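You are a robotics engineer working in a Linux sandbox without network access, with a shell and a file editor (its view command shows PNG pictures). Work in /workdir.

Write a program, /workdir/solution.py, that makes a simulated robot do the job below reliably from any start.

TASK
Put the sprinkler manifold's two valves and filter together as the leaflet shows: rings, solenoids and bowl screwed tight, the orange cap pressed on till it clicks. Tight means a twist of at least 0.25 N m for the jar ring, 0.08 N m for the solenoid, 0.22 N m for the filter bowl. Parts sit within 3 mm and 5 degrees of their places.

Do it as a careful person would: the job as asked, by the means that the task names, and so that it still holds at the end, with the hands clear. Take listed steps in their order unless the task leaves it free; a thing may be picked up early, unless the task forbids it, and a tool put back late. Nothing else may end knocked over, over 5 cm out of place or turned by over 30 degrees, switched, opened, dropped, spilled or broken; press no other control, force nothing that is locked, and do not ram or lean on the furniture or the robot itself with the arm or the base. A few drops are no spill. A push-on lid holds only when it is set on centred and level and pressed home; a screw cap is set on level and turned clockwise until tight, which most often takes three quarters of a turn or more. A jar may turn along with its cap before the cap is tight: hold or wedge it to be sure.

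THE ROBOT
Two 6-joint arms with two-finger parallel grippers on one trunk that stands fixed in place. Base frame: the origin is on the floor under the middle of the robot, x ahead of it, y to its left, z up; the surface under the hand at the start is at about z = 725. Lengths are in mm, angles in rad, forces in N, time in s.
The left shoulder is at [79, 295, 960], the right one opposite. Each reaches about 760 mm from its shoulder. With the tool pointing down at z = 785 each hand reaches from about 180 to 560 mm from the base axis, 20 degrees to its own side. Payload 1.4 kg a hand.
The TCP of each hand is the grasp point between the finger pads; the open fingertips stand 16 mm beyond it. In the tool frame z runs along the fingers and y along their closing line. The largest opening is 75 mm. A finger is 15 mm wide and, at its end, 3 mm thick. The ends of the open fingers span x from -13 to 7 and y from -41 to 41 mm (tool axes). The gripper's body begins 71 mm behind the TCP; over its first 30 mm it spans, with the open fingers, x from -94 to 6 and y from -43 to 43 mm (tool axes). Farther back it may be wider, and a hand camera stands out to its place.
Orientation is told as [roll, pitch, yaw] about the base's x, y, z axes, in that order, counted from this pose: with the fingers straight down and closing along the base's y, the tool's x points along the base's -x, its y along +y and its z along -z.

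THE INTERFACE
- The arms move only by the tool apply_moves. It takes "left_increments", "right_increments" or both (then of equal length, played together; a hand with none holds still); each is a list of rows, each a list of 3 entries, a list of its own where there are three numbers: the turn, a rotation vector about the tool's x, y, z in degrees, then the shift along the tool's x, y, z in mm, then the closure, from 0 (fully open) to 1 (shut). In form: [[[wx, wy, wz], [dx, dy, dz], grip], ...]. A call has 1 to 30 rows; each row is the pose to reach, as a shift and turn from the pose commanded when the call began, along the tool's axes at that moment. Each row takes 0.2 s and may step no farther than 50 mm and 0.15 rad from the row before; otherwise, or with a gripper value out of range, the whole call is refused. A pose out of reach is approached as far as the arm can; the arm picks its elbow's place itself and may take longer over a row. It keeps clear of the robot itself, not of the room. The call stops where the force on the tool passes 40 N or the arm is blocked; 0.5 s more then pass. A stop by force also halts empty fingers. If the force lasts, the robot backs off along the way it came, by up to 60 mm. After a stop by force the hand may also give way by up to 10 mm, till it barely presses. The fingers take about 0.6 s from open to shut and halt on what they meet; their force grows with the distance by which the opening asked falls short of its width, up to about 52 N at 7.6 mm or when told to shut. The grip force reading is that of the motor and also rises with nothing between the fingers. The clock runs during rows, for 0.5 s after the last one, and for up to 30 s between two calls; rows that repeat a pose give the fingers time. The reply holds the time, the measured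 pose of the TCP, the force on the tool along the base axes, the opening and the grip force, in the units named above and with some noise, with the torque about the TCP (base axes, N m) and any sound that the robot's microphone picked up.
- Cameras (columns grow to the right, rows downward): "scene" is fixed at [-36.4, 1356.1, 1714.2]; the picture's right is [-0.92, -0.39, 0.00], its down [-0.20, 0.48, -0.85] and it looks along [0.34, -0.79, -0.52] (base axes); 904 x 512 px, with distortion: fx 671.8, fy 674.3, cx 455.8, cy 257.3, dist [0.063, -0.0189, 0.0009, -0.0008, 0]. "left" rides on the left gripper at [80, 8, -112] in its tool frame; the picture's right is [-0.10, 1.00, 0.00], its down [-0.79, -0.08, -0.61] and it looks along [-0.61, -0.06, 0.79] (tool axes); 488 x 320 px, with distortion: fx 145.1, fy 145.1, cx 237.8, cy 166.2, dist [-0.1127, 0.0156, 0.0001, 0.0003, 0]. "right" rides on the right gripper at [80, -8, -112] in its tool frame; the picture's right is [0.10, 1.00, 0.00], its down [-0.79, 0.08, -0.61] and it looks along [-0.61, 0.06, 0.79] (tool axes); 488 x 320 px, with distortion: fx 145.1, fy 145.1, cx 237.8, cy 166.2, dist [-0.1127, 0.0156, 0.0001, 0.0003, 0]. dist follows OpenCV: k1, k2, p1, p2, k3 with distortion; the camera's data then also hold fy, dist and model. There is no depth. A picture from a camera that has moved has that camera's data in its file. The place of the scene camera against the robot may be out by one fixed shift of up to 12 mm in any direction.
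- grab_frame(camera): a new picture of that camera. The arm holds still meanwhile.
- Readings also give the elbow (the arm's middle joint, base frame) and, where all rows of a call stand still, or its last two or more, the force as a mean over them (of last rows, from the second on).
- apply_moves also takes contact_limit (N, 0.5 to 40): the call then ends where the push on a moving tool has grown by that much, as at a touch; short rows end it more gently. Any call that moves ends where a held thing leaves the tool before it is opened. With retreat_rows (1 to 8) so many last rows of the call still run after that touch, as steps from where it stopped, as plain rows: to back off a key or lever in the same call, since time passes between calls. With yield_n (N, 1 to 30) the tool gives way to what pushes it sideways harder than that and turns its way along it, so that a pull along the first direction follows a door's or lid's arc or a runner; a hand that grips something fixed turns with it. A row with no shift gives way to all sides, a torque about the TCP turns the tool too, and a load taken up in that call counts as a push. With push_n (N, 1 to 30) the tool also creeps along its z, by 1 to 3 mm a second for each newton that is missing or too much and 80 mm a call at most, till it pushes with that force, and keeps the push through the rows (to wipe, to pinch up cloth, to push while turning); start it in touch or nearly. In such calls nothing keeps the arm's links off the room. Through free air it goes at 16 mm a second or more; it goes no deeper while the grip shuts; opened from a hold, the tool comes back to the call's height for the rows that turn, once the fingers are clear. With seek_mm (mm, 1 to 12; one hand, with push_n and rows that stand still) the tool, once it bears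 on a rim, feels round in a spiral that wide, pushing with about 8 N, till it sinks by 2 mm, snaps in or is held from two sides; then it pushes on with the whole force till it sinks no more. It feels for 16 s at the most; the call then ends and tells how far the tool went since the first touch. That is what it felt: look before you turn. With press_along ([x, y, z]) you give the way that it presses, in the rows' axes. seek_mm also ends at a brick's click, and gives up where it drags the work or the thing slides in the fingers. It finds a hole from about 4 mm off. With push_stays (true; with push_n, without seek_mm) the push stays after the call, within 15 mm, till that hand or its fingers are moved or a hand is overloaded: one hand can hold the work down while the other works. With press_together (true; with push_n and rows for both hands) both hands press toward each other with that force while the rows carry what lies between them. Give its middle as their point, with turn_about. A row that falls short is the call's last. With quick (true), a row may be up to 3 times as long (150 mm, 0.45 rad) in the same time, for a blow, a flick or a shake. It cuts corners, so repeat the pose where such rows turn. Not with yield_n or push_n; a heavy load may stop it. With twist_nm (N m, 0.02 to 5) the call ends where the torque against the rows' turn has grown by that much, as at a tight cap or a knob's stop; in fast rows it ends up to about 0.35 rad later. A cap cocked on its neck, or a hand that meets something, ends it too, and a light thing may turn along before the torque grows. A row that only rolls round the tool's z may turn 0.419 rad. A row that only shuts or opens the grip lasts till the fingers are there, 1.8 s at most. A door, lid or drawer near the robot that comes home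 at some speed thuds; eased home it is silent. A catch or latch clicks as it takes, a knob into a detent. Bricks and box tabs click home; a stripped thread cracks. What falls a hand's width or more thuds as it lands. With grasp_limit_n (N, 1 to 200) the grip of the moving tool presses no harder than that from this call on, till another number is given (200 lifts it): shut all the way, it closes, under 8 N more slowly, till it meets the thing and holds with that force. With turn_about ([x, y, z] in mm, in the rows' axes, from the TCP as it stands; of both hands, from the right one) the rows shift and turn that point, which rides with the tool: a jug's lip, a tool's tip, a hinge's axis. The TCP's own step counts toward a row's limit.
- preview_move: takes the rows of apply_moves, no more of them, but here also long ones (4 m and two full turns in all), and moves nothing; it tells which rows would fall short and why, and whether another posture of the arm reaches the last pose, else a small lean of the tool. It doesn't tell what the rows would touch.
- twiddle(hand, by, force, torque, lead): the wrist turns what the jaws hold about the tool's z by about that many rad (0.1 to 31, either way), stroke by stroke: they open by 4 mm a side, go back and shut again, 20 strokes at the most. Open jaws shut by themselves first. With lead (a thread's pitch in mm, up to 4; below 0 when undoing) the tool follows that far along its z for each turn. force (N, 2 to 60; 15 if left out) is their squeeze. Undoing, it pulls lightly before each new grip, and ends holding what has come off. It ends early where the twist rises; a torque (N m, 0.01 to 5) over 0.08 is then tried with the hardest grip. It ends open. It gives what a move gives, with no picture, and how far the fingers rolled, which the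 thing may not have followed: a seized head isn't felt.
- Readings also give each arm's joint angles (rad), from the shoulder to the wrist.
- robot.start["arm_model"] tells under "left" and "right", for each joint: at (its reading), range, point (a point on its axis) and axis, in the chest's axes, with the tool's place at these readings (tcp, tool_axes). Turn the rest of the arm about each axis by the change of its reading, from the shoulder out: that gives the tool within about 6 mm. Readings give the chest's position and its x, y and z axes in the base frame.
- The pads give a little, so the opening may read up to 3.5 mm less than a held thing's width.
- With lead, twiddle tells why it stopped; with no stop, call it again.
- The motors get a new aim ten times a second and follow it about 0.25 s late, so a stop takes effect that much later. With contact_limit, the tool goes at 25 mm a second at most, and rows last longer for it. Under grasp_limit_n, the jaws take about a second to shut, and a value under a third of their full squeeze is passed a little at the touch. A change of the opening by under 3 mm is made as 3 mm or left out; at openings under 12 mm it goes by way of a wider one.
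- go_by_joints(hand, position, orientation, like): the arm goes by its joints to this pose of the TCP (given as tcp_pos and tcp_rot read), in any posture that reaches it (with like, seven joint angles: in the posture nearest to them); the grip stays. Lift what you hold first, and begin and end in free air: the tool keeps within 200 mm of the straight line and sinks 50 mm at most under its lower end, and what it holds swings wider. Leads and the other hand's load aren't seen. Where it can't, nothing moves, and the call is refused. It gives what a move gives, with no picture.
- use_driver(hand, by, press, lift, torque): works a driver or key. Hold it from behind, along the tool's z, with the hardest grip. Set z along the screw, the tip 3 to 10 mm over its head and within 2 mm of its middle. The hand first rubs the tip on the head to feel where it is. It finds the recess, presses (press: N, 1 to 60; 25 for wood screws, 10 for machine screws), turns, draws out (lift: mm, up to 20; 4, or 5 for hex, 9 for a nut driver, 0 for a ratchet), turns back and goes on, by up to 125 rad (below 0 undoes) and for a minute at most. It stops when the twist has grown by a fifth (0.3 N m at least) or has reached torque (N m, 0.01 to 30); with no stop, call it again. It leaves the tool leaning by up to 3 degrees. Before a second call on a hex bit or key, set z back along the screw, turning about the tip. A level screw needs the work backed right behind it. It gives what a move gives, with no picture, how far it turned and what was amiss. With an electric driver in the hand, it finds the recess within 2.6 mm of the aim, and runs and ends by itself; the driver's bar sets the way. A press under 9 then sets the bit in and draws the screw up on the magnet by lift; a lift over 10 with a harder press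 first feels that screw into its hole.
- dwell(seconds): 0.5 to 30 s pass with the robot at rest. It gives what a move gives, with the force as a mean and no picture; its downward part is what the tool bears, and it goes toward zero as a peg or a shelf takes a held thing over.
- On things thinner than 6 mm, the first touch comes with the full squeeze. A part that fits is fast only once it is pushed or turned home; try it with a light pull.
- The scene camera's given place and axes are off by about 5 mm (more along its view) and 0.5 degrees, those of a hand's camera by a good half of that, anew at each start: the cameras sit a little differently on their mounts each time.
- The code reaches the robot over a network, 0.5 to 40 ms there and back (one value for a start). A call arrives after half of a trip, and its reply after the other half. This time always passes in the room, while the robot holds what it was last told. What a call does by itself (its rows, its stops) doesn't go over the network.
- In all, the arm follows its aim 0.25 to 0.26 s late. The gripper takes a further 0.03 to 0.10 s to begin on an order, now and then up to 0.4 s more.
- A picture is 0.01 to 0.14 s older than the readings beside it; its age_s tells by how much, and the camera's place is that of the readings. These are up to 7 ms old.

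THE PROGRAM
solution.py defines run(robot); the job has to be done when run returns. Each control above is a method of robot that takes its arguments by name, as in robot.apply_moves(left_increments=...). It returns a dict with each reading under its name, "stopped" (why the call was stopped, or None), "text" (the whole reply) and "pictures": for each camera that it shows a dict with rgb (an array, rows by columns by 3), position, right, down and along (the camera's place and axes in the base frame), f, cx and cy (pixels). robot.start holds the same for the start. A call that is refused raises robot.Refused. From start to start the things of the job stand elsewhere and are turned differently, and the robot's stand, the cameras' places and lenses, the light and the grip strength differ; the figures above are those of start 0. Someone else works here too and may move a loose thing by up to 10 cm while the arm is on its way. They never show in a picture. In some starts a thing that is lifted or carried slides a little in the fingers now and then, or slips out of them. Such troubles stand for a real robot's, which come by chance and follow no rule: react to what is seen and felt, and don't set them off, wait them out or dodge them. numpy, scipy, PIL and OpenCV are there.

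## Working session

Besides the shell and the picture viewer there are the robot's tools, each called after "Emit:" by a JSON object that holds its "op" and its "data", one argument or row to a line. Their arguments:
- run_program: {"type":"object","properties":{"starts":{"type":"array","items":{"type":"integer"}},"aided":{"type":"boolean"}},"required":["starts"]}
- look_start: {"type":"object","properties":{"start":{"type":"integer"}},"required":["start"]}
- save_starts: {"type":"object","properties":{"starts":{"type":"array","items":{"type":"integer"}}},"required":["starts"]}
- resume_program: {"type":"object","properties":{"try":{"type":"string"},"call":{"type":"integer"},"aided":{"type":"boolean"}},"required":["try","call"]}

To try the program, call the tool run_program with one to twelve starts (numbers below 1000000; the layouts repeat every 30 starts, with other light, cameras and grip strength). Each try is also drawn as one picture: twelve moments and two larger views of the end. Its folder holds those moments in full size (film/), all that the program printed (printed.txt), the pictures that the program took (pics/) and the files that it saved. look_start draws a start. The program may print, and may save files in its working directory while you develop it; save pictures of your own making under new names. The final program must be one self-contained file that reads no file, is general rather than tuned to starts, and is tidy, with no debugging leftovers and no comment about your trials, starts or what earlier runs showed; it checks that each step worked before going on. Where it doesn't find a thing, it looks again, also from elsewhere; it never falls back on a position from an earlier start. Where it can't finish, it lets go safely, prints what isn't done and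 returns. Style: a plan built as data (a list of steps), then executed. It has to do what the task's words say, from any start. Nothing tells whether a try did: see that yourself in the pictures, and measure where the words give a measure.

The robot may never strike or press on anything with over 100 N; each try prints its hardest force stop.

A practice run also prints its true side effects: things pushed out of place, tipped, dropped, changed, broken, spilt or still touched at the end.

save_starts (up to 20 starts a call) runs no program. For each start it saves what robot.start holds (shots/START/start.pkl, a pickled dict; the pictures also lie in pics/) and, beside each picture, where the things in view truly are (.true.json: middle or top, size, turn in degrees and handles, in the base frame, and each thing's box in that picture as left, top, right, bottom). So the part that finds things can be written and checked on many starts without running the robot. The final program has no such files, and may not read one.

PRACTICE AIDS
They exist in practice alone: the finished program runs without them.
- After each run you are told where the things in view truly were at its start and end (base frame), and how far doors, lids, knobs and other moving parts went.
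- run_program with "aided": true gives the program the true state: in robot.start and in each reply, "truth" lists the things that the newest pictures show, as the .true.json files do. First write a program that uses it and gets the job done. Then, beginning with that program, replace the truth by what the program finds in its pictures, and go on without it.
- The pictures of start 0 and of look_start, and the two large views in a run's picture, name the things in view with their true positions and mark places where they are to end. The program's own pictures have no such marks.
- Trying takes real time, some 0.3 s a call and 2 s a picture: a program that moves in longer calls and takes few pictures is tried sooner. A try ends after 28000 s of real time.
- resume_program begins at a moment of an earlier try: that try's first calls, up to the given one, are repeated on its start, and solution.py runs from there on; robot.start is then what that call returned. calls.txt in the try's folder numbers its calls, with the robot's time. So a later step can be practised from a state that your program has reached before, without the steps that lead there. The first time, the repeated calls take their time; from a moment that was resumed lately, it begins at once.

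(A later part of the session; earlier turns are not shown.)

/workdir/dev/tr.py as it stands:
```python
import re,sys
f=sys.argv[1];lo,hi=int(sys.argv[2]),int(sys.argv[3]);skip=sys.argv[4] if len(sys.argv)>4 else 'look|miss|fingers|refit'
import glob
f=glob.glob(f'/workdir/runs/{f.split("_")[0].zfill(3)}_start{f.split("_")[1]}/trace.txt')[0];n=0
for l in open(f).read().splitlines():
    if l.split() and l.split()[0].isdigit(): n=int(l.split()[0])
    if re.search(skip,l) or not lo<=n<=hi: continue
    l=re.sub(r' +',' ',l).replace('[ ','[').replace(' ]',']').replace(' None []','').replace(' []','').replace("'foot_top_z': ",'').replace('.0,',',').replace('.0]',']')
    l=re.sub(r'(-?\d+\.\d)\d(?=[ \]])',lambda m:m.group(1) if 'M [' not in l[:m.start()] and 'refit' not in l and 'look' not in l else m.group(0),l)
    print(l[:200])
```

View /workdir/runs/021_start7/film.png

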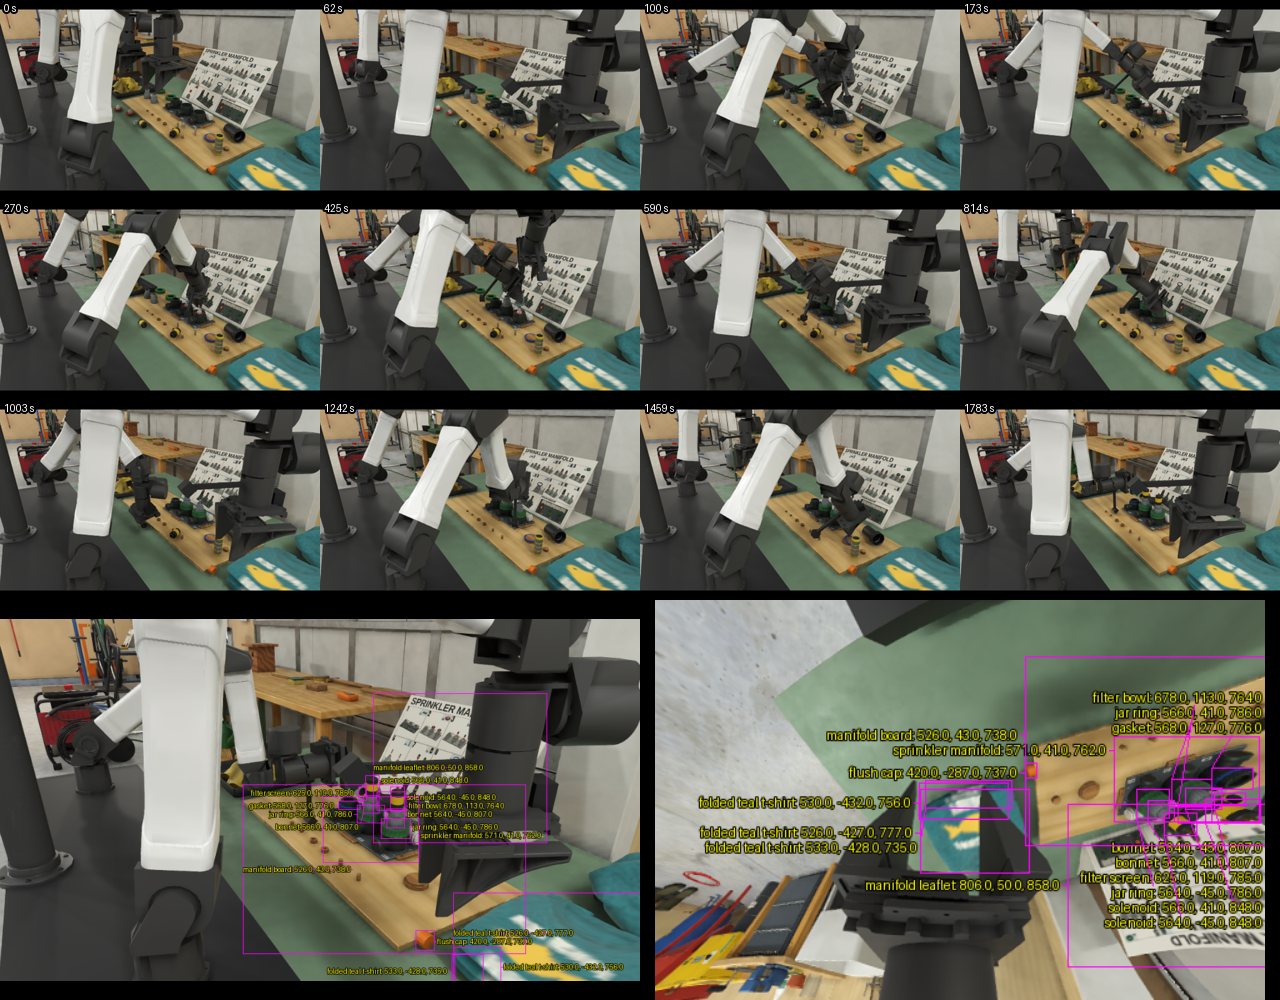

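```bash
cd /workdir/dev; python tr.py 21_7 859 1012 'look|miss|fingers|guide|stock' | cut -c1-190 | head -90
```

```text
859 examine gasket (39,91,47.3) t30 q0.7 sh0.4 e0.8 TRUE t29 err(11.2,8.4,-0.7)
859 STEP gasket filter [5.7 29.7 45.3] 0
859 plan gasket [('left', 20, 2.9, [-0, 0, 1, 561.6, 134.2, 790.1])]
862 reach gasket (40,91,47.3) t30 q0.5 sh0.4 e0.8 rival1.0 d0.5 TRUE t29 err(11.6,8.1,-0.7)
862 refit gasket 3 [-0.04 0.04 -0.04 -0.03 -0.01 0.07] 0.46
865 shut 3.2 4.6 17.2
871 refit gasket 2 [0.45 1.96 -1.03 1.37 -0.18 0.54] 0.41
871 refit gasket 2 [0.96 4.04 -0.96 1.52 -0.12 0.49] 0.43
871 refit gasket 2 [3.31 16.95 -3.79 -0.29 0.15 -0.04] 0.43
871 refit gasket 2 [-1.41 -8.96 1.88 3.38 -0.53 0.42] 0.43
871 hold [0.4 0.4 0.4 0.4] False
871 held err [10.1 8.0 0.2] tilt 12 13
876 refit gasket 2 [0.62 1.76 -1.08 1.63 -0.25 1.08] 0.41
876 refit gasket 2 [0.92 3.71 -0.89 1.7 -0.21 1.08] 0.41
876 refit gasket 2 [3.4 16.73 -3.76 -0.23 0.09 0.59] 0.42
876 refit gasket 2 [-1.55 -9.29 1.97 3.58 -0.62 1.04] 0.41
876 hold [0.4 0.4 0.4 0.4] False
876 held err [11.0 7.9 0.5] tilt 12 11
880 entry [0.3 2.7 58.4 2.0 11.7] lag [0.5 -0.8 -0.6]
883 refit gasket 2 [0.63 1.16 -1.02 1.93 -0.02 1.4] 0.36
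883 refit gasket 2 [0.79 4. -0.94 1.68 -0.06 1.22] 0.38
883 refit gasket 2 [3.22 16.64 -3.73 0.07 0.13 0.56] 0.38
883 refit gasket 2 [-1.71 -8.72 1.88 3.47 -0.5 1.13] 0.37
883 hold [0.3 0.3 0.3 0.3] False
883 held err [10.6 8.6 0.3] tilt 12 12
883 hooked [0.2 0.3 53.3 1.4 11.7] lag [1.0 -0.3 -0.6]
884 levelled [1.0 -1.3 49.6 0.7 4.] lag [-1.2 -1.5 -2.3]
889 examine gasket (42,86,51.1) t2 q0.5 sh0.4 e1.1 TRUE t3 err(10.1,7.9,-0.9)
889 STEP gasket filter [0.9 2.2 49.0] 0
901 press 1 [-0.0 0.1 -0.3]
902 press 2 [-0.4 -0.5 -1.0]
903 press 3 [-0.2 0.1 -0.9]
904 press 4 [-0.3 -0.1 -1.2]
905 press 5.5 [-0.3 0.7 -1.4]
906 press 7 [-0.5 0.4 -2.4]
907 press 9 [-0.5 0.2 -2.6]
908 press 11 [-0.7 -0.4 -3.0]
909 press 14 [-0.9 -0.3 -5.8]
910 press 17 [-1.2 0.0 -6.6]
911 press 20 [-1.1 0.4 -9.9]
912 press 24 [-1.3 0.3 -13.2]
913 press 28 [-1.6 -0.5 -15.9]
920 examine gasket (42,86,39.2) t2 q0.5 sh0.3 e1.1 TRUE t3 err(10,7.7,0.2)
920 STEP gasket filter [0.5 2.0 37.2] 0
920 BEGIN 13 filter screen filter t 0
925 examine filter screen (-48,-286,34.9) t0 q0.3 sh0.3 e1 TRUE t0 err(22.5,5.6,-0.1)
925 STEP filter screen filter [383.0 0.0 -0.2] 0
925 plan filter screen [('left', 55, 29.4, [-0, 0, 1, 561.5, 134.2, 779.1])]
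929 reach filter screen (-47,-288,35.0) t0 q0.5 sh0.3 e1 rival1.0 d1.3 TRUE t0 err(23,4.4,-0.0)
929 refit filter screen 3 [-0.07 -0.4 -0. 0.04 -0.1 0.23] 0.37
933 shut 25.0 25.3 26.8
938 refit filter screen 2 [0.04 -0.04 -0.01 -0.78 0.6 -1.66] 0.41
938 refit filter screen 2 [-0.06 -0.2 -0.01 -1.07 0.76 -1.8] 0.4
938 refit filter screen 2 [2.68 7.22 0.01 -3.03 1.52 -0.65] 0.39
938 refit filter screen 2 [-4.38 -11.63 -0.06 -0.65 0.64 -2.69] 0.39
938 hold [0.4 0.4 0.3 0.3] False
938 held err [10.8 7.7 -0.5] tilt 0 1
942 refit filter screen 2 [0.02 -0.04 -0.01 -0.82 0.48 -1.5] 0.39
942 refit filter screen 2 [0.03 0.11 -0.01 -0.96 0.58 -1.61] 0.38
942 refit filter screen 2 [3.33 8.75 -0.07 -2.47 1.19 -0.42] 0.37
942 refit filter screen 2 [-4.44 -11.44 0.08 -0.61 0.46 -2.48] 0.38
942 hold [0.3 0.3 0.3 0.3] False
942 held err [10.9 8.2 -0.0] tilt 5 5
943 entry [-2.7 1.2 55.6 4.5 -1.2] lag [-0.0 -0.5 -1.5]
944 enter [1.8 -0.1 45.6 -0.0 -0.2] lag [-2.3 0.1 -1.7]
945 sink [2.5 -0.6 44.1 -0.3 -0.1] lag [-2.3 0.7 -5.5]
946 rocked [5.7 -3.5 43.9 -1.3 0.9] lag [-4.7 2.9 -6.1]
947 rocked [5.1 -3.2 42.3 -1.1 0.9] lag [-4.3 2.6 -4.6]
949 refit filter screen 2 [0.17 0.1 -0. -0.41 0.3 -0.73] 0.2
949 refit filter screen 2 [2.14 5.2 -0.07 -2.43 1.32 -1.11] 0.25
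949 refit filter screen 2 [0.81 1.92 -0.02 -4.1 1.91 -0.09] 0.24
949 refit filter screen 2 [-0.59 -1.81 -0.02 -1.4 0.95 -2.58] 0.26
949 hold [0.2 0.2 0.2 0.2] True
949 held err [11.4 8.4 -0.6] tilt 10 8
949 seated [-1.1 0.6 42.7 9.8 -3.1] lag [-4.3 2.6 -4.6]
954 examine filter screen (44,86,77.0) t3 q0.3 sh0.3 e1.1 TRUE t8 err(8.1,8.4,-1.0)
954 STEP filter screen filter [2.8 2.7 41.8] 0
954 BEGIN 14 filter bowl filter t 0
959 examine filter bowl (78,-237,22.6) t95 q0.5 sh0.5 e1 TRUE t95 err(21.3,9.1,0.6)
959 STEP filter bowl filter [325.5 94.9 -23.0] 0
959 plan filter bowl [('right', 125, 48.9, [0.7, 0.7, -0.1, 257.9, 150.9, 750.5]), ('left', 60, 39.3, [-0, -0, 1, 561.3, 134.6, 785.9])]
962 reach filter bowl (79,-236,22.5) t95 q0.5 sh0.6 e1 rival1.0 d1.2 TRUE t95 err(21.7,10.3,0.5)
962 refit filter bowl 3 [-0.22 0.07 0.05 -0.11 0.01 0.23] 0.53
964 shut 37.1 37.8 37.6
967 refit filter bowl 1 [0.33 -0.3 0.18 1.86 1.85 0.13] 0.68
967 refit filter bowl 1 [0.4 -0.37 0.17 2.22 2.24 -0.08] 0.68
967 refit filter bowl 1 [-9.42 9.35 0.18 2.36 2.37 -0.29] 0.68
967 refit filter bowl 1 [-1.12 1.11 -0.01 -1.51 -2.14 -4.69] 0.43
967 hold [0.6 0.6 0.6 0.4] False
967 held err [7.8 -1. 1.7] tilt 95 95
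```

```bash
cd /workdir/dev; cat harness.py ed.py; cat ../src/d_vision.py
```

```text
import sys,os,time,pickle,traceback,io,json
os.environ.setdefault('OMP_NUM_THREADS','1')
import numpy as np,cv2
import build
np.set_printoptions(precision=2,suppress=True,linewidth=220)
S=build.load()
class Logged:
    """wraps the robot: counts calls, keeps readings and truth"""
    def __init__(s,robot,n=0):
        s.r=robot;s.start=robot.start;s.Refused=robot.Refused;s.n=n;s.log=[];s.truth=robot.start.get('truth');s.wall=0
    def __getattr__(s,name):
        if name.startswith('__'): raise AttributeError(name)
        f=getattr(s.r,name)
        def call(**k):
            s.n+=1;t=time.time();r=f(**k);s.wall+=time.time()-t
            if r.get('truth'): s.truth=r['truth']
            s.log.append(dict({a:b for a,b in r.items() if a!='pictures'},n=s.n,call=name,args=k));s.lastpic=r.get('pictures') or getattr(s,'lastpic',None)
            return r
        return call
class P(pickle.Pickler):
    def persistent_id(s,o):
        if isinstance(o,Logged): return 'robot'
        if isinstance(o,S.Kind): return 'k:'+o.name
        if isinstance(o,(S.Lathe,S.Box)) and id(o) in SHAPES: return 's:'+SHAPES[id(o)]
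    def reducer_override(s,o):
        if isinstance(o,S.View):
            d=dict(o.__dict__,colours=None);d['image']=cv2.imencode('.png',np.clip(o.image*.8+.5,0,255).astype(np.uint8))[1]
            return mkview,(d,)
        return NotImplemented
def mkview(d):
    v=S.View.__new__(S.View);v.__dict__.update(d);v.image=cv2.imdecode(d['image'],-1).astype(np.float32)/.8;return v
def named():
    d={'k'+k.name:k.shape for k in S.KINDS};d['link']=S.LINK
    d.update({f'f{i}':x for i,x in enumerate(S.FINGER_SHAPES)});d.update({f'p{i}':x[0] for i,x in enumerate(S.PALM)});return d
NAMED=named();SHAPES={id(v):k for k,v in NAMED.items()}
def dump(o,f): P(open(f,'wb')).dump(o)
def undump(f,robot=None):
    class U(pickle.Unpickler):
        def persistent_load(s,i): return robot if i=='robot' else NAMED[i[2:]] if i[0]=='s' else [k for k in S.KINDS if k.name==i[2:]][0]
    return U(open(f,'rb')).load()
def gam(im,g=.7): return (255*(np.clip(im,0,255)/255.)**g).astype(np.uint8)
def closeup(v,c,half,px=300,bodies=(),others=None):
    o=v.eye;z=S.unit(np.array(c)-o);x=S.unit(np.cross(z,S.Z+1e-3));y=np.cross(z,x);d=S.norm(c-o)
    g=(np.arange(px)-px/2+.5)*half*2/px;Xs=c+g[None,:,None]*x+g[:,None,None]*y
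    im=gam(cv2.remap(v.image,v.project(Xs).astype(np.float32),None,cv2.INTER_CUBIC))
    for k,(sh,M) in enumerate(bodies):
        Pn=S.carry(M,sh.outline(S.carry(S.inverse(M),o))[0]);vis=S.cast(list(bodies),o,S.unit(Pn-o))[0]>S.norm(Pn-o)-1
        q=Pn[vis]-o;u=np.c_[q@x,q@y]/(q@z)[:,None]*d*px/2/half+px/2-.5
        for a in u[(abs(u)<2000).all(1)]: cv2.circle(im,tuple(np.round(a*16).astype(int)),10,[(0,255,0),(255,0,255),(0,255,255)][min(k,2)],-1,cv2.LINE_AA,4)
    return im
def overlay(v,bodies,s=2):
    im=cv2.resize(gam(v.image),None,fx=s,fy=s,interpolation=cv2.INTER_CUBIC)
    for sh,M in bodies:
        Pn=S.carry(M,sh.outline(S.carry(S.inverse(M),v.eye))[0]);vis=S.cast(list(bodies),v.eye,S.unit(Pn-v.eye))[0]>S.norm(Pn-v.eye)-1
        u=v.project(Pn[vis])
        for a in u[v.shows(u)]: cv2.circle(im,tuple(np.round(((a+.5)*s-.5)*16).astype(int)),9,(0,255,0),-1,cv2.LINE_AA,4)
    return np.ascontiguousarray(im[::-1,::-1])
def sheet(ims,cols,name,labels=None):
    ims=[np.ascontiguousarray(i).copy() for i in ims]
    if labels is not None:
        for i,l in zip(ims,labels): cv2.putText(i,str(l),(3,14),0,.45,(255,255,255),3);cv2.putText(i,str(l),(3,14),0,.45,(200,0,0),1)
    while len(ims)%cols: ims.append(ims[0]*0)
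    cv2.imwrite(name if '/' in name or name.endswith('g') else f'/workdir/tmp/{name}.png',np.vstack([np.hstack(ims[k:k+cols]) for k in range(0,len(ims),cols)])[...,::-1])
TW=np.array([57.3]*3+[1]*3)
def begin(robot,n=0):
    R=Logged(robot,n);out=open('trace.txt','w');t0=time.time();R.views=[]
    def note(*a): print(R.n,*[np.round(x,2) if isinstance(x,(float,np.ndarray,np.floating)) else x for x in a],file=out,flush=True)
    def seen_by(b,arm,v,L):
        v.n=R.n;v.hand=arm.hand;R.views.append(dict(n=R.n,hand=arm.hand,angles=arm.readings,pose=v.pose,hands=list(v.hands),gain=v.image[::40,::40].mean((0,1)),trusted=v.trusted,manifold=b.manifold))
        note('look',arm.hand,'share',L['share'],'fits',len(L['fits']),'step',S.untwist(v.pose@S.inverse(L['expected']),L['arm'].pose[:3,3])*TW,'man',S.untwist(b.manifold@S.inverse(b.board),b.board[:3,3])[2:5]*TW[2:5])
    S.note=note;S.seen_by=seen_by;R.note=note;R.t0=t0
    return R
def end(R,b=None):
    R.note('wall',round(time.time()-R.t0),'robot',round(R.wall),'cpu',round(time.process_time()))
    dump(dict(bench=b,views=R.views,log=R.log),'end.pkl')
def truth_of(i):
    T={}
    for c in ['scene','left','right']:
        for t in json.load(open(f'/workdir/shots/{i%30}/pics/000_{c}.true.json'))['things']:
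            if 'size' in t: T[(t['name'],tuple(t['centre']))]=t
    return list(T.values())
KIND={k.name:k for k in S.KINDS};KIND['flush cap']=S.CAP
def true_pose(t):
    """truth gives no heading for the axis of a lying part: yaw is that of its x or y axis"""
    k=KIND[t['name']];c=np.array(t['centre'],float);h=np.radians(t['yaw']);tl=np.radians(t['tilt'])
    L=54 if k is S.SOLENOID else k.length
    return [S.frame(S.turn(S.Z,h+d)@S.turn(S.Y,tl),c)@S.shift(z=-L/2) for d in (np.arange(24)*np.pi/12 if 3<t['tilt']<177 else [0])]
def seed_parts(b,views,truth):
    T={(t['name'],tuple(t['centre'])):t for t in truth if 'size' in t and t['name'] in KIND}
    g=[t for t in T.values() if t['name']=='gasket'][0]['centre'];b.W=b.board@S.inverse(S.shift(g[0]+8,g[1]+212,737))
    for t in T.values():
        k=KIND[t['name']];c=S.carry(b.W,t['centre']);V=sorted([v for v in views if v.shows(v.project(c),8)],key=lambda v:S.norm(v.eye-c))[:5];best=[]
        for M in true_pose(t):
            M=b.W@M
            if views:
                m,_,sh=S.fit_bodies(V,[(k.shape,M)],b.all_but(),c,S.spread(.03 if t['tilt']%180 else 1e-4,(.7,.7,.3)),(3,));best.append((sh,m@M))
            else: best.append((np.random.rand(),M))
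        b.parts.append(S.Part(k,max(best,key=lambda a:a[0])[1],views=V))
    b.surveyed=True
def sub(f,a,b,n=1):
    f='/workdir/'+f if not f.startswith('/') else f
    s=open(f).read();assert s.count(a)>=1,(f,a);open(f,'w').write(s.replace(a,b) if n==0 else s.replace(a,b,n))
def cut(f,a,b,new=''):
    p=f'/workdir/src/{f}.py';s=open(p).read();i=s.index(a);j=s.index(b,i) if b else len(s);open(p,'w').write(s[:i]+new+s[j:])
# ---------------------------------------------------------------- pictures and edges

class View:
    """A picture with its lens and the pose of its camera."""

    def __init__(self, picture):
        self.image = picture["rgb"].astype(np.float32)
        self.size = np.array(self.image.shape[1::-1])
        self.focal = np.array([picture["f"], picture.get("fy", picture["f"])])
        self.centre = np.array([picture["cx"], picture["cy"]])
        self.distortion = np.array(picture.get("dist", np.zeros(5)), float)
        u, _, v = np.linalg.svd(np.array([picture[k] for k in ("right", "down", "along")]).T)
        self.pose = frame(u @ v, picture["position"])
        self.hands = []         # the bodies of the robot that may be in the way

    @property
    def eye(self):
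        return self.pose[:3, 3]

    def project(self, points):
        local = (points - self.eye) @ self.pose[:3, :3]
        x, y = (local[..., i] / np.maximum(local[..., 2], 1e-3) for i in (0, 1))
        (k1, k2, p1, p2, k3), (fx, fy), (cx, cy) = self.distortion, self.focal, self.centre
        rr = x * x + y * y
        gain = 1 + rr * (k1 + rr * (k2 + rr * k3)) + 2 * (p2 * x + p1 * y)
        pixels = np.stack([(x * gain + rr * p2) * fx + cx, (y * gain + rr * p1) * fy + cy], -1)
        pixels[(abs(x) * fx > .75 * self.size[0]) | (abs(y) * fy > .75 * self.size[1])] = -999
        return pixels

    def rays(self, pixels):
        x = ((pixels - self.centre) / self.focal).reshape(-1, 1, 2)
        x = cv2.undistortPointsIter(x, EYE, self.distortion, None, None, (1, 20, 0))[:, 0]
        return unit(np.c_[x, np.ones(len(x))]) @ self.pose[:3, :3].T

    def shows(self, pixels, border=2):
        inside = (pixels > border) & (pixels < self.size - 1 - border)
        return inside[..., 0] & inside[..., 1]

    def sample(self, pixels, image=None):
        image = self.image if image is None else image
        count = pixels.size // 2
        rows = np.resize(pixels.astype(np.float32), (-(-count // 1024), 1024, 2))
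        values = cv2.remap(image, rows, None, cv2.INTER_LINEAR, borderMode=cv2.BORDER_REPLICATE)
        return values.reshape((-1,) + image.shape[2:])[:count].reshape(pixels.shape[:-1] + image.shape[2:])

    def pixels(self, step):
        return np.stack(grid(*(np.arange(step / 2 - .5, n, step) for n in self.size)), 1)

    def balance(self, bodies):
        """Take out the colour cast: the board, the first of the bodies, is to look like wood."""
        pixels = self.pixels(8)
        colours = self.sample(pixels)[cast(bodies + self.hands, self.eye, self.rays(pixels))[2] == 0]
        colours = colours[colours[:, 0] > 1.2 * colours[:, 2]]
        if len(colours) > 20:
            self.image = self.image * (WOOD / np.median(colours, 0)).astype(np.float32)


class Edges:
    """Points of a model's outline, each with the places across it where the picture has an edge."""
    STEP = .5

    def __init__(self, view, points, directions, lengths, reach, colours):
        """colours are those expected on the two sides, NaN where they aren't known."""
        self.view, self.points = view, points
        self.pixels, tangents, scale = self.project(view, points, directions)
        self.normals = tangents[:, ::-1] * [1, -1]
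        self.weights = np.minimum(lengths * scale, 6) / 3
        half = int(reach / self.STEP)
        steps = np.arange(-half - 4, half + 5)[:, None] * self.STEP
        line = self.pixels[:, None] + steps * self.normals[:, None]
        aside = (np.clip(self.weights, .3, 1.5)[:, None] * tangents)[:, None]
        seen = (view.sample(line) + view.sample(line + aside) + view.sample(line - aside)) / 3
        change, expected = seen[:, 6:-2] - seen[:, 2:-6], colours[1] - colours[0]
        known = ~np.isnan(expected[:, :1])
        size = norm(change)
        agreeing = np.where(known, (change * unit(np.nan_to_num(expected))[:, None]).sum(2), size)
        strength = np.maximum(agreeing, 0) ** 2 / (size + 1e-6)
        ratio = np.log((np.stack([seen[:, :-8], seen[:, 8:]]) + 12) / (colours[:, :, None] + 12))
        light = ratio.mean(-1, keepdims=True)
        unlike = np.nan_to_num((light[..., 0] / .55) ** 2 + (norm(ratio - light) / .25) ** 2).sum(0)
        a, b, c = strength[:, :-2], strength[:, 1:-1], strength[:, 2:]
        faint = 6 + .15 * np.where(known, norm(expected)[:, None], 40)
        quality = np.where((b >= a) & (b > c), b * b / (b * b + faint ** 2) / (1 + unlike[:, 1:-1] / 2), 0)
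        best = np.argsort(-quality, axis=1)[:, :4]
        fine = np.clip((a - c) / 2 / np.minimum(a - 2 * b + c, -1e-6), -.5, .5)
        self.offsets = (best + 1 - half + np.take_along_axis(fine, best, 1)) * self.STEP
        self.quality = np.take_along_axis(quality, best, 1)

    @staticmethod
    def project(view, points, directions):
        pixels = view.project(points)
        step = (view.project(points + .1 * directions) - pixels) * 10
        return pixels, unit(step), norm(step)

    def slopes(self, centre):
        """How far each point moves across its edge as the model twists about the centre."""
        push = np.stack([((self.view.project(self.points + .1 * axis) - self.pixels) * self.normals).sum(1)
                         for axis in EYE], 1) * 10
        return np.c_[np.cross(self.points - centre, push), push]


def find_edges(view, bodies, others, reach, above=-np.inf):
    """Look for the visible outline of the bodies, up to reach pixels from where it should be."""
    pieces = []
    for i, (shape, pose) in enumerate(bodies):
        points, directions, lengths = shape.outline(carry(inverse(pose), view.eye))
        pieces.append((carry(pose, points), directions @ pose[:3, :3].T, lengths, np.full(len(points), i)))
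    points, directions, lengths, owners = (np.concatenate(p) for p in zip(*pieces))
    pixels, tangents, scale = Edges.project(view, points, directions)
    everything, distance = bodies + others + view.hands, norm(points - view.eye)
    keep = np.flatnonzero(view.shows(pixels, 4) & (lengths * scale > .25) & (points[:, 2] > above))
    keep = keep[cast(everything, view.eye, unit(points[keep] - view.eye))[0] > distance[keep] - 1.5]
    if len(keep) < 3:
        return None
    across = .8 * tangents[keep, ::-1] * [1, -1]
    depth, colours, seen = cast(everything, view.eye, view.rays(np.r_[pixels[keep] - across, pixels[keep] + across]))
    depth, colours, seen = depth.reshape(2, -1), colours.reshape(2, -1, 3), seen.reshape(2, -1)
    hidden = ((seen >= len(bodies)) & (depth < distance[keep] - 3)).any(0)
    useful = (seen == owners[keep]).any(0) & ~hidden & ~(norm(colours[1] - colours[0]) < 12)
    if useful.sum() < 3:
        return None
    keep = keep[useful]
    edges = Edges(view, points[keep], directions[keep], lengths[keep], reach, colours[:, useful])
    edges.owners = owners[keep]
    return edges


def fit_edges(edge_sets, slopes, prior, covariance, reach):
    """The motion that best lays the outlines on their edges, the pictures' information about it
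    and the share of the outline that found an edge."""
    offsets, quality, weights = (np.concatenate([getattr(e, name) for e in edge_sets])
                                 for name in ("offsets", "quality", "weights"))
    stiffness, x = np.linalg.inv(covariance), np.zeros(len(prior))
    for width in np.repeat(np.geomspace(reach / 2, .7, 5), 3):
        miss = offsets - (slopes @ x)[:, None]
        belief = quality * np.exp(-.5 * (miss / width) ** 2)
        belief *= weights[:, None] * np.sqrt(quality) / (belief.sum(1, keepdims=True) + .08)
        information = slopes.T @ (slopes * belief.sum(1)[:, None]) / width ** 2
        pull = slopes.T @ (belief * miss).sum(1) / width ** 2 + stiffness @ (prior - x)
        x = x + np.linalg.solve(information + stiffness, pull)
    return x, information, belief.sum() / weights.sum()


def fit_bodies(views, bodies, others, centre, covariance, reaches=(5, 3), **options):
    """The motion about the centre that lays the bodies on their edges in the views."""
    motion, information, share = frame(), np.zeros((6, 6)), 0.
    for reach in reaches:
        found = [find_edges(view, placed(motion, bodies), others, reach, **options) for view in views]
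        found = [edges for edges in found if edges]
        if not found:
            break
        middle = carry(motion, centre)
        x, information, share = fit_edges(found, np.vstack([e.slopes(middle) for e in found]),
                                          untwist(inverse(motion), middle), covariance, reach)
        motion = twist(x, middle) @ motion
    return motion, information, share
```

```bash
cd /workdir/dev; python tr.py 21_7 967 1030 'look|miss|fingers|guide|stock|refit' | cut -c1-220 | head -40; echo; for s in 3 20; do python tr.py 21_$s 60 112 'look|miss|fingers|guide|stock|refit|hold |held|entry|enter|sink'|cut -c1-170; echo; done;  python tr.py 21_2 205 2000 'look|miss|fingers|guide|refit|hold |held|entry|enter|sink'|cut -c1-170 | grep -v 'stock [^b]'
```

```text
967 hold [0.6 0.6 0.6 0.4] False
967 held err [7.8 -1. 1.7] tilt 95 95
976 examine filter bowl (-229,133,11.0) t95 q0.6 sh0.5 e1 TRUE t95 err(8.9,-1.6,1.0)
976 STEP filter bowl filter [274.4 94.9 -34.6] 0
976 plan filter bowl [('left', 55, 39.3, [-0, -0, 1, 561.3, 134.4, 785.9])]
979 reach filter bowl (-230,134,10.0) t95 q0.6 sh0.5 e0.5 rival1.8 d1.2 TRUE t95 err(8.4,-1.2,-0.0)
983 shut 37.8 37.8 33.0
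988 hold [0.5 0.5 0.5 0.5] False
988 held err [9.1 8.0 -0.6] tilt 3 2
992 hold [0.5 0.5 0.5 0.5] False
992 held err [9.5 8.3 0.3] tilt 10 10
996 entry [35.1 -3.1 74.9 -3.5 0.2] lag [-34.0 7.0 -36.9]
997 enter [48.9 -2.3 63.9 -3.6 0.3] lag [-44.2 6.4 -45.2]
998 circled [48.4 -2.1 63.7 -3.4 0.6] lag [-43.8 6.2 -45.0]
1002 hold [0.2 0.6 0.3 0.6] True
1002 held err [11.3 8.6 -0.2] tilt 14 13
1006 entry [30.2 -0.3 74.2 -3.1 0.0] lag [-33.1 5.8 -57.8]
1007 enter [41.7 -1.1 65.2 -3.3 0.2] lag [-41.7 7.1 -68.0]
1008 circled [40.6 -1.0 65.0 -3.0 0.7] lag [-40.8 6.7 -67.9]
1012 hold [0.3 0.6 0.3 0.6] True
1012 held err [10.2 8.6 0.7] tilt 11 11
1016 entry [27.6 -0.9 72.5 -0.7 0.2] lag [-32.1 6.2 -78.5]
1017 enter [30.8 -1.1 69.4 -3.5 1.0] lag [-35.5 6.7 -92.1]
1018 circled [30.4 -1.8 70.0 -3.8 1.4] lag [-34.8 7.2 -92.6]
1022 hold [0.4 0.6 0.5 0.6] True
1022 held err [11.2 9.0 0.0] tilt 5 5
1023 stopped left stopped in row 5 (left hand): the force on the tool passed its limit at 42 N (the readings are from after the stop); the commanded pose is now the measured one
1023 put back the hand was stopped
1023 route 13 -1.7 [-3.2 14.]
1023 TROUBLE filter bowl Trouble('a move is out of reach') follow<travel<set_down<bring
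1024 route 39 -5.5 [-1.8 14.]
1025 route 45 -6.4 [1.8 14.]
1025 route 45 -6.4 [1.8 14.]
1025 route 45 -6.4 [1.8 14.]
1025 route 45 -6.4 [1.8 14.]
1025 route 45 -6.4 [1.8 14.]
1025 route 45 -6.4 [1.8 14.]
1025 route 45 -6.4 [1.8 14.]
1025 route 45 -6.4 [1.8 14.]
1025 route 45 -6.4 [1.8 14.]

63 examine diaphragm (40,-1,48.2) t1 q0.1 sh0.6 e1.1 TRUE t0 err(-0.8,-0.3,-0.8)
63 STEP diaphragm middle valve [1.1 0.6 35.1] 0
63 BEGIN 1 diaphragm right valve t 0
68 examine diaphragm (-161,269,1.5) t0 q0.7 sh0.4 e1 TRUE t0 err(-0.2,0,0.5)
68 STEP diaphragm right valve [408.8 0. -11.4] 0
68 plan diaphragm [('right', 50, 17.2, [-0, 0, 1, 572.7, -142.5, 772.3])]
72 reach diaphragm (-159,263,1.2) t0 q0.5 sh0.4 e1 rival1.4 d6.0 TRUE t0 err(1.7,-5.6,0.2)
72 TROUBLE diaphragm Trouble('the diaphragm has moved') reach_for<take<bring
77 examine diaphragm (-162,269,2.3) t0 q0.7 sh0.4 e1 TRUE t0 err(-0.7,0.2,1.3)
77 STEP diaphragm right valve [409.3 0. -10.7] 0
77 plan diaphragm [('right', 50, 17.2, [-0, 0, 1, 572.8, -142.5, 772.3])]
81 reach diaphragm (-157,266,-0.0) t3 q0.6 sh0.4 e0.8 rival1.5 d6.4 TRUE t0 err(4.3,-2.8,-1.0)
81 TROUBLE diaphragm Trouble('the diaphragm has moved') reach_for<take<bring
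86 examine diaphragm (-161,269,1.9) t0 q0.7 sh0.4 e1 TRUE t0 err(-0.5,0.1,0.9)
86 STEP diaphragm right valve [409.1 0. -11.1] 0
86 plan diaphragm [('right', 50, 17.2, [-0, 0, 1, 572.9, -142.5, 772.3])]
90 reach diaphragm (-159,262,1.6) t0 q0.5 sh0.4 e1 rival1.4 d7.5 TRUE t0 err(2.4,-6.8,0.6)
90 TROUBLE diaphragm Trouble('the diaphragm has moved') reach_for<take<bring
95 examine diaphragm (-162,269,2.4) t0 q0.7 sh0.4 e1 TRUE t0 err(-0.9,0.1,1.4)
95 STEP diaphragm right valve [408.9 0. -10.6] 0
95 plan diaphragm [('right', 50, 17.2, [-0, 0, 1, 572.5, -142.3, 772.3])]
99 reach diaphragm (-157,266,0.1) t2 q0.5 sh0.3 e0.8 rival2.0 d6.0 TRUE t0 err(3.9,-2.8,-0.9)
99 TROUBLE diaphragm Trouble('the diaphragm has moved') reach_for<take<bring
104 examine diaphragm (-161,269,1.8) t0 q0.7 sh0.4 e1 TRUE t0 err(-0.5,0,0.8)
104 STEP diaphragm right valve [409.0 0. -11.1] 0
104 plan diaphragm [('right', 50, 17.2, [-0, -0, 1, 572.8, -142.5, 772.3])]
108 reach diaphragm (-159,263,1.5) t0 q0.5 sh0.4 e1 rival1.1 d6.6 TRUE t0 err(2.2,-6,0.5)
108 TROUBLE diaphragm Trouble('the diaphragm has moved') reach_for<take<bring

61 seated [-0.4 -0.5 34.9 -0.0 -0.8] lag [0.5 -0.2 -2.2]
66 examine diaphragm (41,-1,48.0) t1 q0.0 sh0.5 e1.1 TRUE t0 err(-0.5,-0.1,-1.0)
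66 STEP diaphragm middle valve [0.9 0.6 35.0] 0
66 BEGIN 1 diaphragm right valve t 0
71 examine diaphragm (-167,238,1.5) t0 q0.7 sh0.4 e1 TRUE t0 err(0.3,0.2,0.5)
71 STEP diaphragm right valve [384.9 0. -11.4] 0
71 plan diaphragm [('right', 50, 17.2, [-0, -0, 1, 576.6, -34.2, 772.3])]
75 reach diaphragm (-167,241,1.7) t0 q0.0 sh0.1 e1 rival29.4 d3.3 TRUE t0 err(0.5,3.5,0.7)
75 TROUBLE diaphragm Trouble('the diaphragm has moved') reach_for<take<bring
80 examine diaphragm (-167,238,2.0) t0 q0.7 sh0.4 e1 TRUE t0 err(-0.1,-0.2,1.0)
80 STEP diaphragm right valve [385.5 0. -11.0] 0
80 plan diaphragm [('right', 50, 17.2, [-0, -0, 1, 576.8, -34.9, 772.3])]
84 reach diaphragm (-166,238,2.0) t0 q-0.2 sh0.0 e1 rival67017.8 d1.5 TRUE t0 err(1.3,0.2,1.0)
84 TROUBLE diaphragm Trouble('the diaphragm has moved') reach_for<take<bring
89 examine diaphragm (-167,238,2.3) t0 q0.7 sh0.4 e1 TRUE t0 err(-0.3,0.1,1.3)
89 STEP diaphragm right valve [385.1 0. -10.7] 0
89 plan diaphragm [('right', 50, 17.2, [-0, -0, 1, 576.2, -34.4, 772.3])]
93 reach diaphragm (-169,239,4.7) t2 q0.1 sh0.1 e0.5 rival28.7 d3.5 TRUE t0 err(-2.5,1.4,3.7)
93 TROUBLE diaphragm Trouble('the diaphragm has moved') reach_for<take<bring
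98 examine diaphragm (-167,238,1.7) t0 q0.7 sh0.4 e1 TRUE t0 err(0.1,-0.1,0.7)
98 STEP diaphragm right valve [384.9 0. -11.3] 0
98 plan diaphragm [('right', 50, 17.2, [-0, -0, 1, 576.5, -34.4, 772.3])]
102 reach diaphragm (-167,238,1.7) t0 q-0.2 sh0.0 e1 rival61339.5 d0.7 TRUE t0 err(-0.1,0.5,0.7)
102 TROUBLE diaphragm Trouble('the diaphragm has moved') reach_for<take<bring
107 examine diaphragm (-167,238,2.2) t0 q0.7 sh0.4 e1 TRUE t0 err(-0.2,-0.1,1.2)
107 STEP diaphragm right valve [385.3 0. -10.8] 0
107 plan diaphragm [('right', 50, 17.2, [-0, -0, 1, 576.7, -34.5, 772.3])]
111 reach diaphragm (-169,239,4.7) t5 q0.0 sh0.1 e0.5 rival40.1 d3.2 TRUE t0 err(-2,0.9,3.7)
111 TROUBLE diaphragm Trouble('the diaphragm has moved') reach_for<take<bring

220 seated [-1.4 -0.0 53.4 14.6 2.9] lag [-1.5 0.6 -2.8]
225 examine spring (41,-85,64.2) t0 q0.1 sh0.4 e1.1 TRUE t0 err(-5.7,-3.8,0.2)
225 STEP spring right valve [0.7 0.1 55.1] 0
225 BEGIN 4 bonnet middle valve t 0
230 examine bonnet (-10,204,22.8) t2 q0.8 sh0.4 e1 TRUE t0 err(-4.9,-1.9,-0.2)
230 STEP bonnet middle valve [210.4 1.6 -0.1] 0
230 plan bonnet [('right', 50, 15.8, [-0, 0, 1, 584.6, -109.8, 783.3])]
234 reach bonnet (-9,204,23.0) t2 q0.8 sh0.6 e1 rival1.0 d0.9 TRUE t0 err(-4.1,-2.4,-0.0)
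237 shut 32.0 32.6 29.3
252 seated [1.2 1.0 45.4 -0.8 0.0] lag [-0.2 -0.2 -2.2]
257 examine bonnet (41,0,69.4) t0 q0.2 sh0.5 e1.1 TRUE t0 err(-5.7,-2.9,-0.6)
257 STEP bonnet middle valve [0.7 0.4 46.3] 0
257 BEGIN 5 bonnet right valve t 0
262 examine bonnet (-177,275,11.3) t0 q0.6 sh0.4 e1 TRUE t0 err(-5.1,-2.2,0.3)
262 STEP bonnet right valve [421.2 0. -11.6] 0
262 plan bonnet [('right', 50, 15.8, [-0, 0, 1, 589, -195.2, 783.3])]
266 reach bonnet (-176,276,11.4) t0 q-0.9 sh0.0 e1 rival0.0 d1.6 TRUE t0 err(83.8,4.6,0.4)
266 TROUBLE bonnet Trouble('the bonnet has moved') reach_for<take<bring
271 examine bonnet (-176,274,11.3) t0 q-0.9 sh0.0 e1 TRUE t0 err(84.1,2.3,0.3)
271 stock bonnet (-266,272,11.1) t0 q0.1 sh0.3 e1 TRUE t0 err(-5.7,-3.9,0.1)
275 examine bonnet (-264,272,11.6) t0 q0.0 sh0.2 e1 TRUE t0 err(-3.7,-3.9,0.6)
365 wall 976 robot 854 cpu 93
```

```bash
cd /workdir/dev; python tr.py 21_4 120 2000 'look|miss |fingers \w+ \[|guide|refit|hold |held|entry|enter|sink'|cut -c1-190 | grep -v 'stock [^s]' | head -60; echo; python tr.py 21_0 480 2000 'look|miss |fingers \w+ \[|guide|refit|hold |held|entry|enter|sink|turn|screw'|cut -c1-190 | grep -v 'stock [^p]' | head -70
```

```text
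126 circled [5.2 1.1 61.9 -1.3 -0.0] lag [-4.1 -0.8 -5.1]
135 circled [0.8 0.5 59.1 -0.6 -0.0] lag [-0.3 -0.1 -1.4]
138 seated [1.2 1.4 55.4 -0.4 -0.0] lag [-0.7 0.2 -2.5]
143 examine spring (41,1,63.8) t0 q-0.0 sh0.4 e1.1 TRUE t0 err(-0.4,-0.3,-0.2)
143 STEP spring middle valve [0.6 0.1 54.7] 0
143 BEGIN 3 spring right valve t 0
148 examine spring (-159,-40,-3.1) t0 q0.3 sh0.5 e1 TRUE t0 err(0.2,0.4,-0.1)
148 STEP spring right valve [205.0 0. -12.1] 0
148 plan spring [('right', -25, 7.9, [-0, 0, 1, 576.9, -194.4, 792])]
151 reach spring (-159,-40,-3.1) t0 q0.1 sh0.3 e1 rival1.0 d0.7 TRUE t0 err(0.1,-0.3,-0.1)
153 shut 13.0 13.6 12.7
169 circled [0.8 1.7 60.8 -0.0 -0.6] lag [-1.0 -2.4 -4.5]
178 circled [0.9 1.6 60.7 -0.3 -0.5] lag [-0.3 -1.1 -2.0]
188 circled [0.9 0.7 61.7 -0.3 -0.5] lag [-0.5 -1.1 -4.1]
198 circled [1.7 1.8 61.2 -0.6 -0.8] lag [-1.1 -1.4 -3.6]
208 circled [2.7 1.2 60.2 -0.4 -0.7] lag [-2. -1.0 -3.6]
212 put back a move is out of reach
212 route 34 -1.8 [-42.9 -9.3]
220 TROUBLE spring Trouble('a move is out of reach') follow<straight<home_in<hover<attempt<<genexpr><insert<put_in<bring<bring
228 examine spring (-207,-56,-3.1) t0 q-0.9 sh0.0 e1 TRUE t90 err(-4.8,-72.1,1.9)
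258 stock solenoid (-158,-62,5.0) t101 q0.5 sh0.4 e0.8 TRUE t100 err(2.8,1.4,1.0)
258 stock solenoid (-160,-138,0.9) t90 q0.4 sh0.4 e1 TRUE t90 err(0.6,3.7,-0.1)
258 stock spring (-201,17,-5.4) t90 q0.0 sh0.3 e1 TRUE t90 err(0.7,1,-0.4)
263 examine spring (-200,15,-5.5) t90 q0.2 sh0.3 e1 TRUE t90 err(1.7,-0.9,-0.5)
263 STEP spring right valve [261.1 90.0 -14.5] 0
263 plan spring [('right', 50, 7.5, [-0, 0, 1, 576.7, -193.6, 792])]
268 reach spring (-201,18,-5.5) t90 q-0.0 sh0.4 e1 rival0.8 d3.3 TRUE t90 err(1.3,2.3,-0.5)
268 TROUBLE spring Trouble('the spring has moved') reach_for<take<bring
274 examine spring (-200,16,-5.5) t90 q0.2 sh0.2 e1 TRUE t90 err(1.6,-0.3,-0.5)
274 STEP spring right valve [260.9 90.0 -14.4] 0
274 plan spring [('right', 50, 7.5, [-0, 0, 1, 576.1, -193.6, 792])]
280 reach spring (-201,19,-5.5) t90 q0.2 sh0.4 e1 rival1.0 d3.1 TRUE t90 err(1.3,2.7,-0.5)
284 shut 0.0 13.6 30.4
284 TROUBLE spring Trouble('the fingers missed the spring') take<bring
290 examine spring (-200,16,-5.6) t90 q0.1 sh0.3 e1 TRUE t90 err(1.6,-0.3,-0.6)
290 STEP spring right valve [260.9 89.9 -14.6] 0
290 plan spring [('right', 50, 7.5, [-0, 0, 1, 576, -193.8, 792])]
296 reach spring (-201,18,-5.6) t90 q0.0 sh0.4 e1 rival0.3 d2.8 TRUE t90 err(1.5,2.5,-0.6)
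300 shut 0.6 13.6 0.2
300 TROUBLE spring Trouble('the fingers missed the spring') take<bring
309 CRASH Traceback (most recent call last):
 File "/workdir/dev/job.py", line 39, in whole
 try: S.run(R)
 ~~~~~^^^
 File "/workdir/src/k_job.py", line 171, in run
 bench.park(arm)
 ~~~~~~~~~~^^^^^
 File "/workdir/src/f_bench.py", line 255, in park
 self.travel(arm, self.rest_pose(arm))
 ~~~~~~~~~~~^^^^^^^^^^^^^^^^^^^^^^^^^^
 File "/workdir/src/f_bench.py", line 244, in travel
 arm.go_by_joints(arm.command)
 ~~~~~~~~~~~~~~~~^^^^^^^^^^^^^
 File "/workdir/src/e_arm.py", line 214, in go_by_joints
 self.take_in(self.robot.go_by_joints(hand=self.hand, position=command[:3, 3].tolist(),
 ~~~~~~~~~~~~~~~~~~~~~~~^^^^^^^^^^^^^^^^^^^^^^^^^^^^^^^^^^^^^^^^^^^^^^^^^^
 orientation=orientation.tolist()))
 ^^^^^^^^^^^^^^^^^^^^^^^^^^^^^^^^^
 File "/workdir/dev/harness.py", line 15, in call
 s.n+=1;t=time.time();r=f(**k);s.wall+=time.time()-t

483 stopped right stopped in row 18 (right hand): the torque grew by the amount asked; the commanded pose is now the measured one
488 stopped right stopped in row 3 (right hand): the torque grew by the amount asked; the commanded pose is now the measured one
493 stopped right stopped in row 4 (right hand): the torque grew by the amount asked; the commanded pose is now the measured one
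500 examine jar ring (40,-86,48.2) t1 q0.7 sh0.4 e1.1 TRUE t0 err(3,2.2,-0.8)
500 STEP jar ring right valve [0.7 0.9 39.3] 0
500 BEGIN 8 plunger middle valve t 0
505 examine plunger (-182,50,3.2) t0 q0.2 sh0.5 e1 TRUE t0 err(2.2,0.2,0.2)
505 STEP plunger middle valve [227.3 0. -11.7] 0
505 plan plunger [('right', 55, 25.9, [-0, 0, 1, 611.9, 55.8, 814.2])]
510 reach plunger (-183,50,3.2) t0 q0.2 sh0.6 e1 rival1.0 d0.9 TRUE t0 err(1.3,0.4,0.2)
512 shut 6.3 8 48.5
528 rocked [3.3 1.7 76.7 -1.0 -0.4] lag [-1.6 -1.0 -2.8]
530 seated [3.4 1.5 76.1 -1.1 -0.1] lag [-1.6 -1.0 -2.8]
535 examine plunger (36,8,95.4) t11 q0.1 sh0.5 e0.8 TRUE t0 err(-0.7,9.9,3.4)
540 examine plunger (32,19,76.0) t20 q0.1 sh0.4 e0.8 TRUE t0 err(-5.5,20.8,-16.0)
540 STEP plunger middle valve [21.0 19.8 61.] 0
540 plan plunger [('left', 80, 29.3, [-0, 0, 1, 612.1, 55.6, 814.2])]
544 reach plunger (33,19,74.8) t17 q0.2 sh0.4 e0.8 rival0.7 d1.6 TRUE t0 err(-4.5,20.6,-17.2)
547 shut 0.0 8 32.4
547 TROUBLE plunger Trouble('the fingers missed the plunger') take<bring
552 examine plunger (41,-1,91.2) t0 q0.0 sh0.5 e1.1 TRUE t0 err(3.5,0.8,-0.8)
552 STEP plunger middle valve [0.3 0.3 76.1] 0
552 BEGIN 9 plunger right valve t 0
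557 examine plunger (-45,-157,14.6) t0 q0.3 sh0.6 e1 TRUE t0 err(3.3,1.1,-0.4)
557 STEP plunger right valve [110.2 0. -0.4] 0
557 plan plunger [('right', 55, 25.9, [-0, -0, 1, 612, -30.4, 814.2])]
560 reach plunger (-45,-157,14.6) t0 q0.6 sh0.7 e1 rival1.0 d0.1 TRUE t0 err(3.3,1.2,-0.4)
563 shut 6.3 8 43.3
580 seated [-6.5 -2.9 82.2 13.0 4.6] lag [0.0 0.6 -4.6]
591 rocked [5.4 1. 81.4 -1.8 0.1] lag [-1.0 0.2 -2.4]
592 rocked [2.9 -0.2 76.2 -1.3 0.5] lag [1.1 1.2 2.6]
594 seated [1.6 0.6 76.4 -1.3 0.7] lag [1.1 1.2 2.6]
599 examine plunger (36,-77,90.2) t23 q0.1 sh0.5 e0.8 TRUE t0 err(-2.4,11.2,-1.8)
604 examine plunger (26,-71,80.3) t34 q0.0 sh0.4 e0.8 TRUE t0 err(-11.9,16.9,-11.7)
604 STEP plunger right valve [20.9 33.5 65.2] 0
604 plan plunger [('left', 80, 29.3, [-0, -0, 1, 612.9, -30, 814.2])]
608 reach plunger (26,-71,80.6) t36 q0.0 sh0.3 e0.8 rival1.5 d0.6 TRUE t0 err(-12.4,17.1,-11.4)
611 shut 0.0 8 30.1
611 TROUBLE plunger Trouble('the fingers missed the plunger') take<bring
617 examine plunger (30,-66,73.8) t1 q0.1 sh0.3 e0.8 TRUE t0 err(-8.5,22.3,-18.2)
617 STEP plunger right valve [23.1 1.4 58.7] 0
617 plan plunger [('left', 60, 28.2, [-0, -0, 1, 612.8, -29.9, 814.2])]
621 reach plunger (31,-65,74.9) t2 q0.1 sh0.2 e0.8 rival2.0 d2.0 TRUE t0 err(-6.9,22.8,-17.1)
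624 shut 0.0 8 29.9
624 TROUBLE plunger Trouble('the fingers missed the plunger') take<bring
630 examine plunger (30,-67,73.0) t3 q0.1 sh0.4 e0.8 TRUE t0 err(-7.7,20.9,-19.0)
630 STEP plunger right valve [21.7 2.9 57.9] 0
630 plan plunger [('left', 60, 28.2, [-0, -0, 1, 613, -30, 814.2])]
634 reach plunger (30,-68,73.3) t5 q0.1 sh0.2 e0.8 rival4.1 d0.7 TRUE t0 err(-8.1,20.4,-18.7)
634 TROUBLE plunger Trouble('the plunger has moved') reach_for<take<bring
639 examine plunger (31,-64,71.4) t20 q0.2 sh0.4 e0.8 TRUE t0 err(-7.4,23.9,-20.6)
639 STEP plunger right valve [24.2 19.5 56.3] 0
639 plan plunger [('left', 55, 25.9, [0, -0, 1, 613.1, -30.1, 814.2])]
643 reach plunger (28,-67,72.0) t19 q0.2 sh0.4 e0.8 rival0.9 d3.4 TRUE t0 err(-9.6,21.4,-20.0)
646 shut 0.0 8 0.1
646 TROUBLE plunger Trouble('the fingers missed the plunger') take<bring
652 examine plunger (20,-69,70.5) t0 q0.0 sh0.3 e0.8 TRUE t0 err(-17.9,18.5,-21.5)
652 STEP plunger right valve [26.6 0.4 55.5] 0
652 plan plunger [('left', 70, 27.1, [0, -0, 1, 612.8, -30.1, 814.2])]
656 reach plunger (21,-68,71.9) t1 q0.1 sh0.3 e0.8 rival1.2 d2.3 TRUE t0 err(-16.7,20,-20.1)
660 shut 0.0 8 30.0
660 TROUBLE plunger Trouble('the fingers missed the plunger') take<bring
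666 examine plunger (31,-67,71.8) t5 q0.1 sh0.4 e0.8 TRUE t0 err(-7.1,20.6,-20.2)
666 STEP plunger right valve [21.3 4.9 56.8] 0
666 plan plunger [('left', 60, 28.2, [0, -0, 1, 612.9, -30.3, 814.2])]
670 reach plunger (30,-67,70.8) t8 q0.1 sh0.2 e0.8 rival1.8 d1.1 TRUE t0 err(-7.6,20.5,-21.2)
673 shut 0.0 8 22.8
673 TROUBLE plunger Trouble('the fingers missed the plunger') take<bring
679 examine plunger (30,-68,72.3) t4 q0.1 sh0.4 e0.8 TRUE t0 err(-7.5,20.3,-19.7)
679 STEP plunger right valve [21.2 4.3 57.3] 0
```

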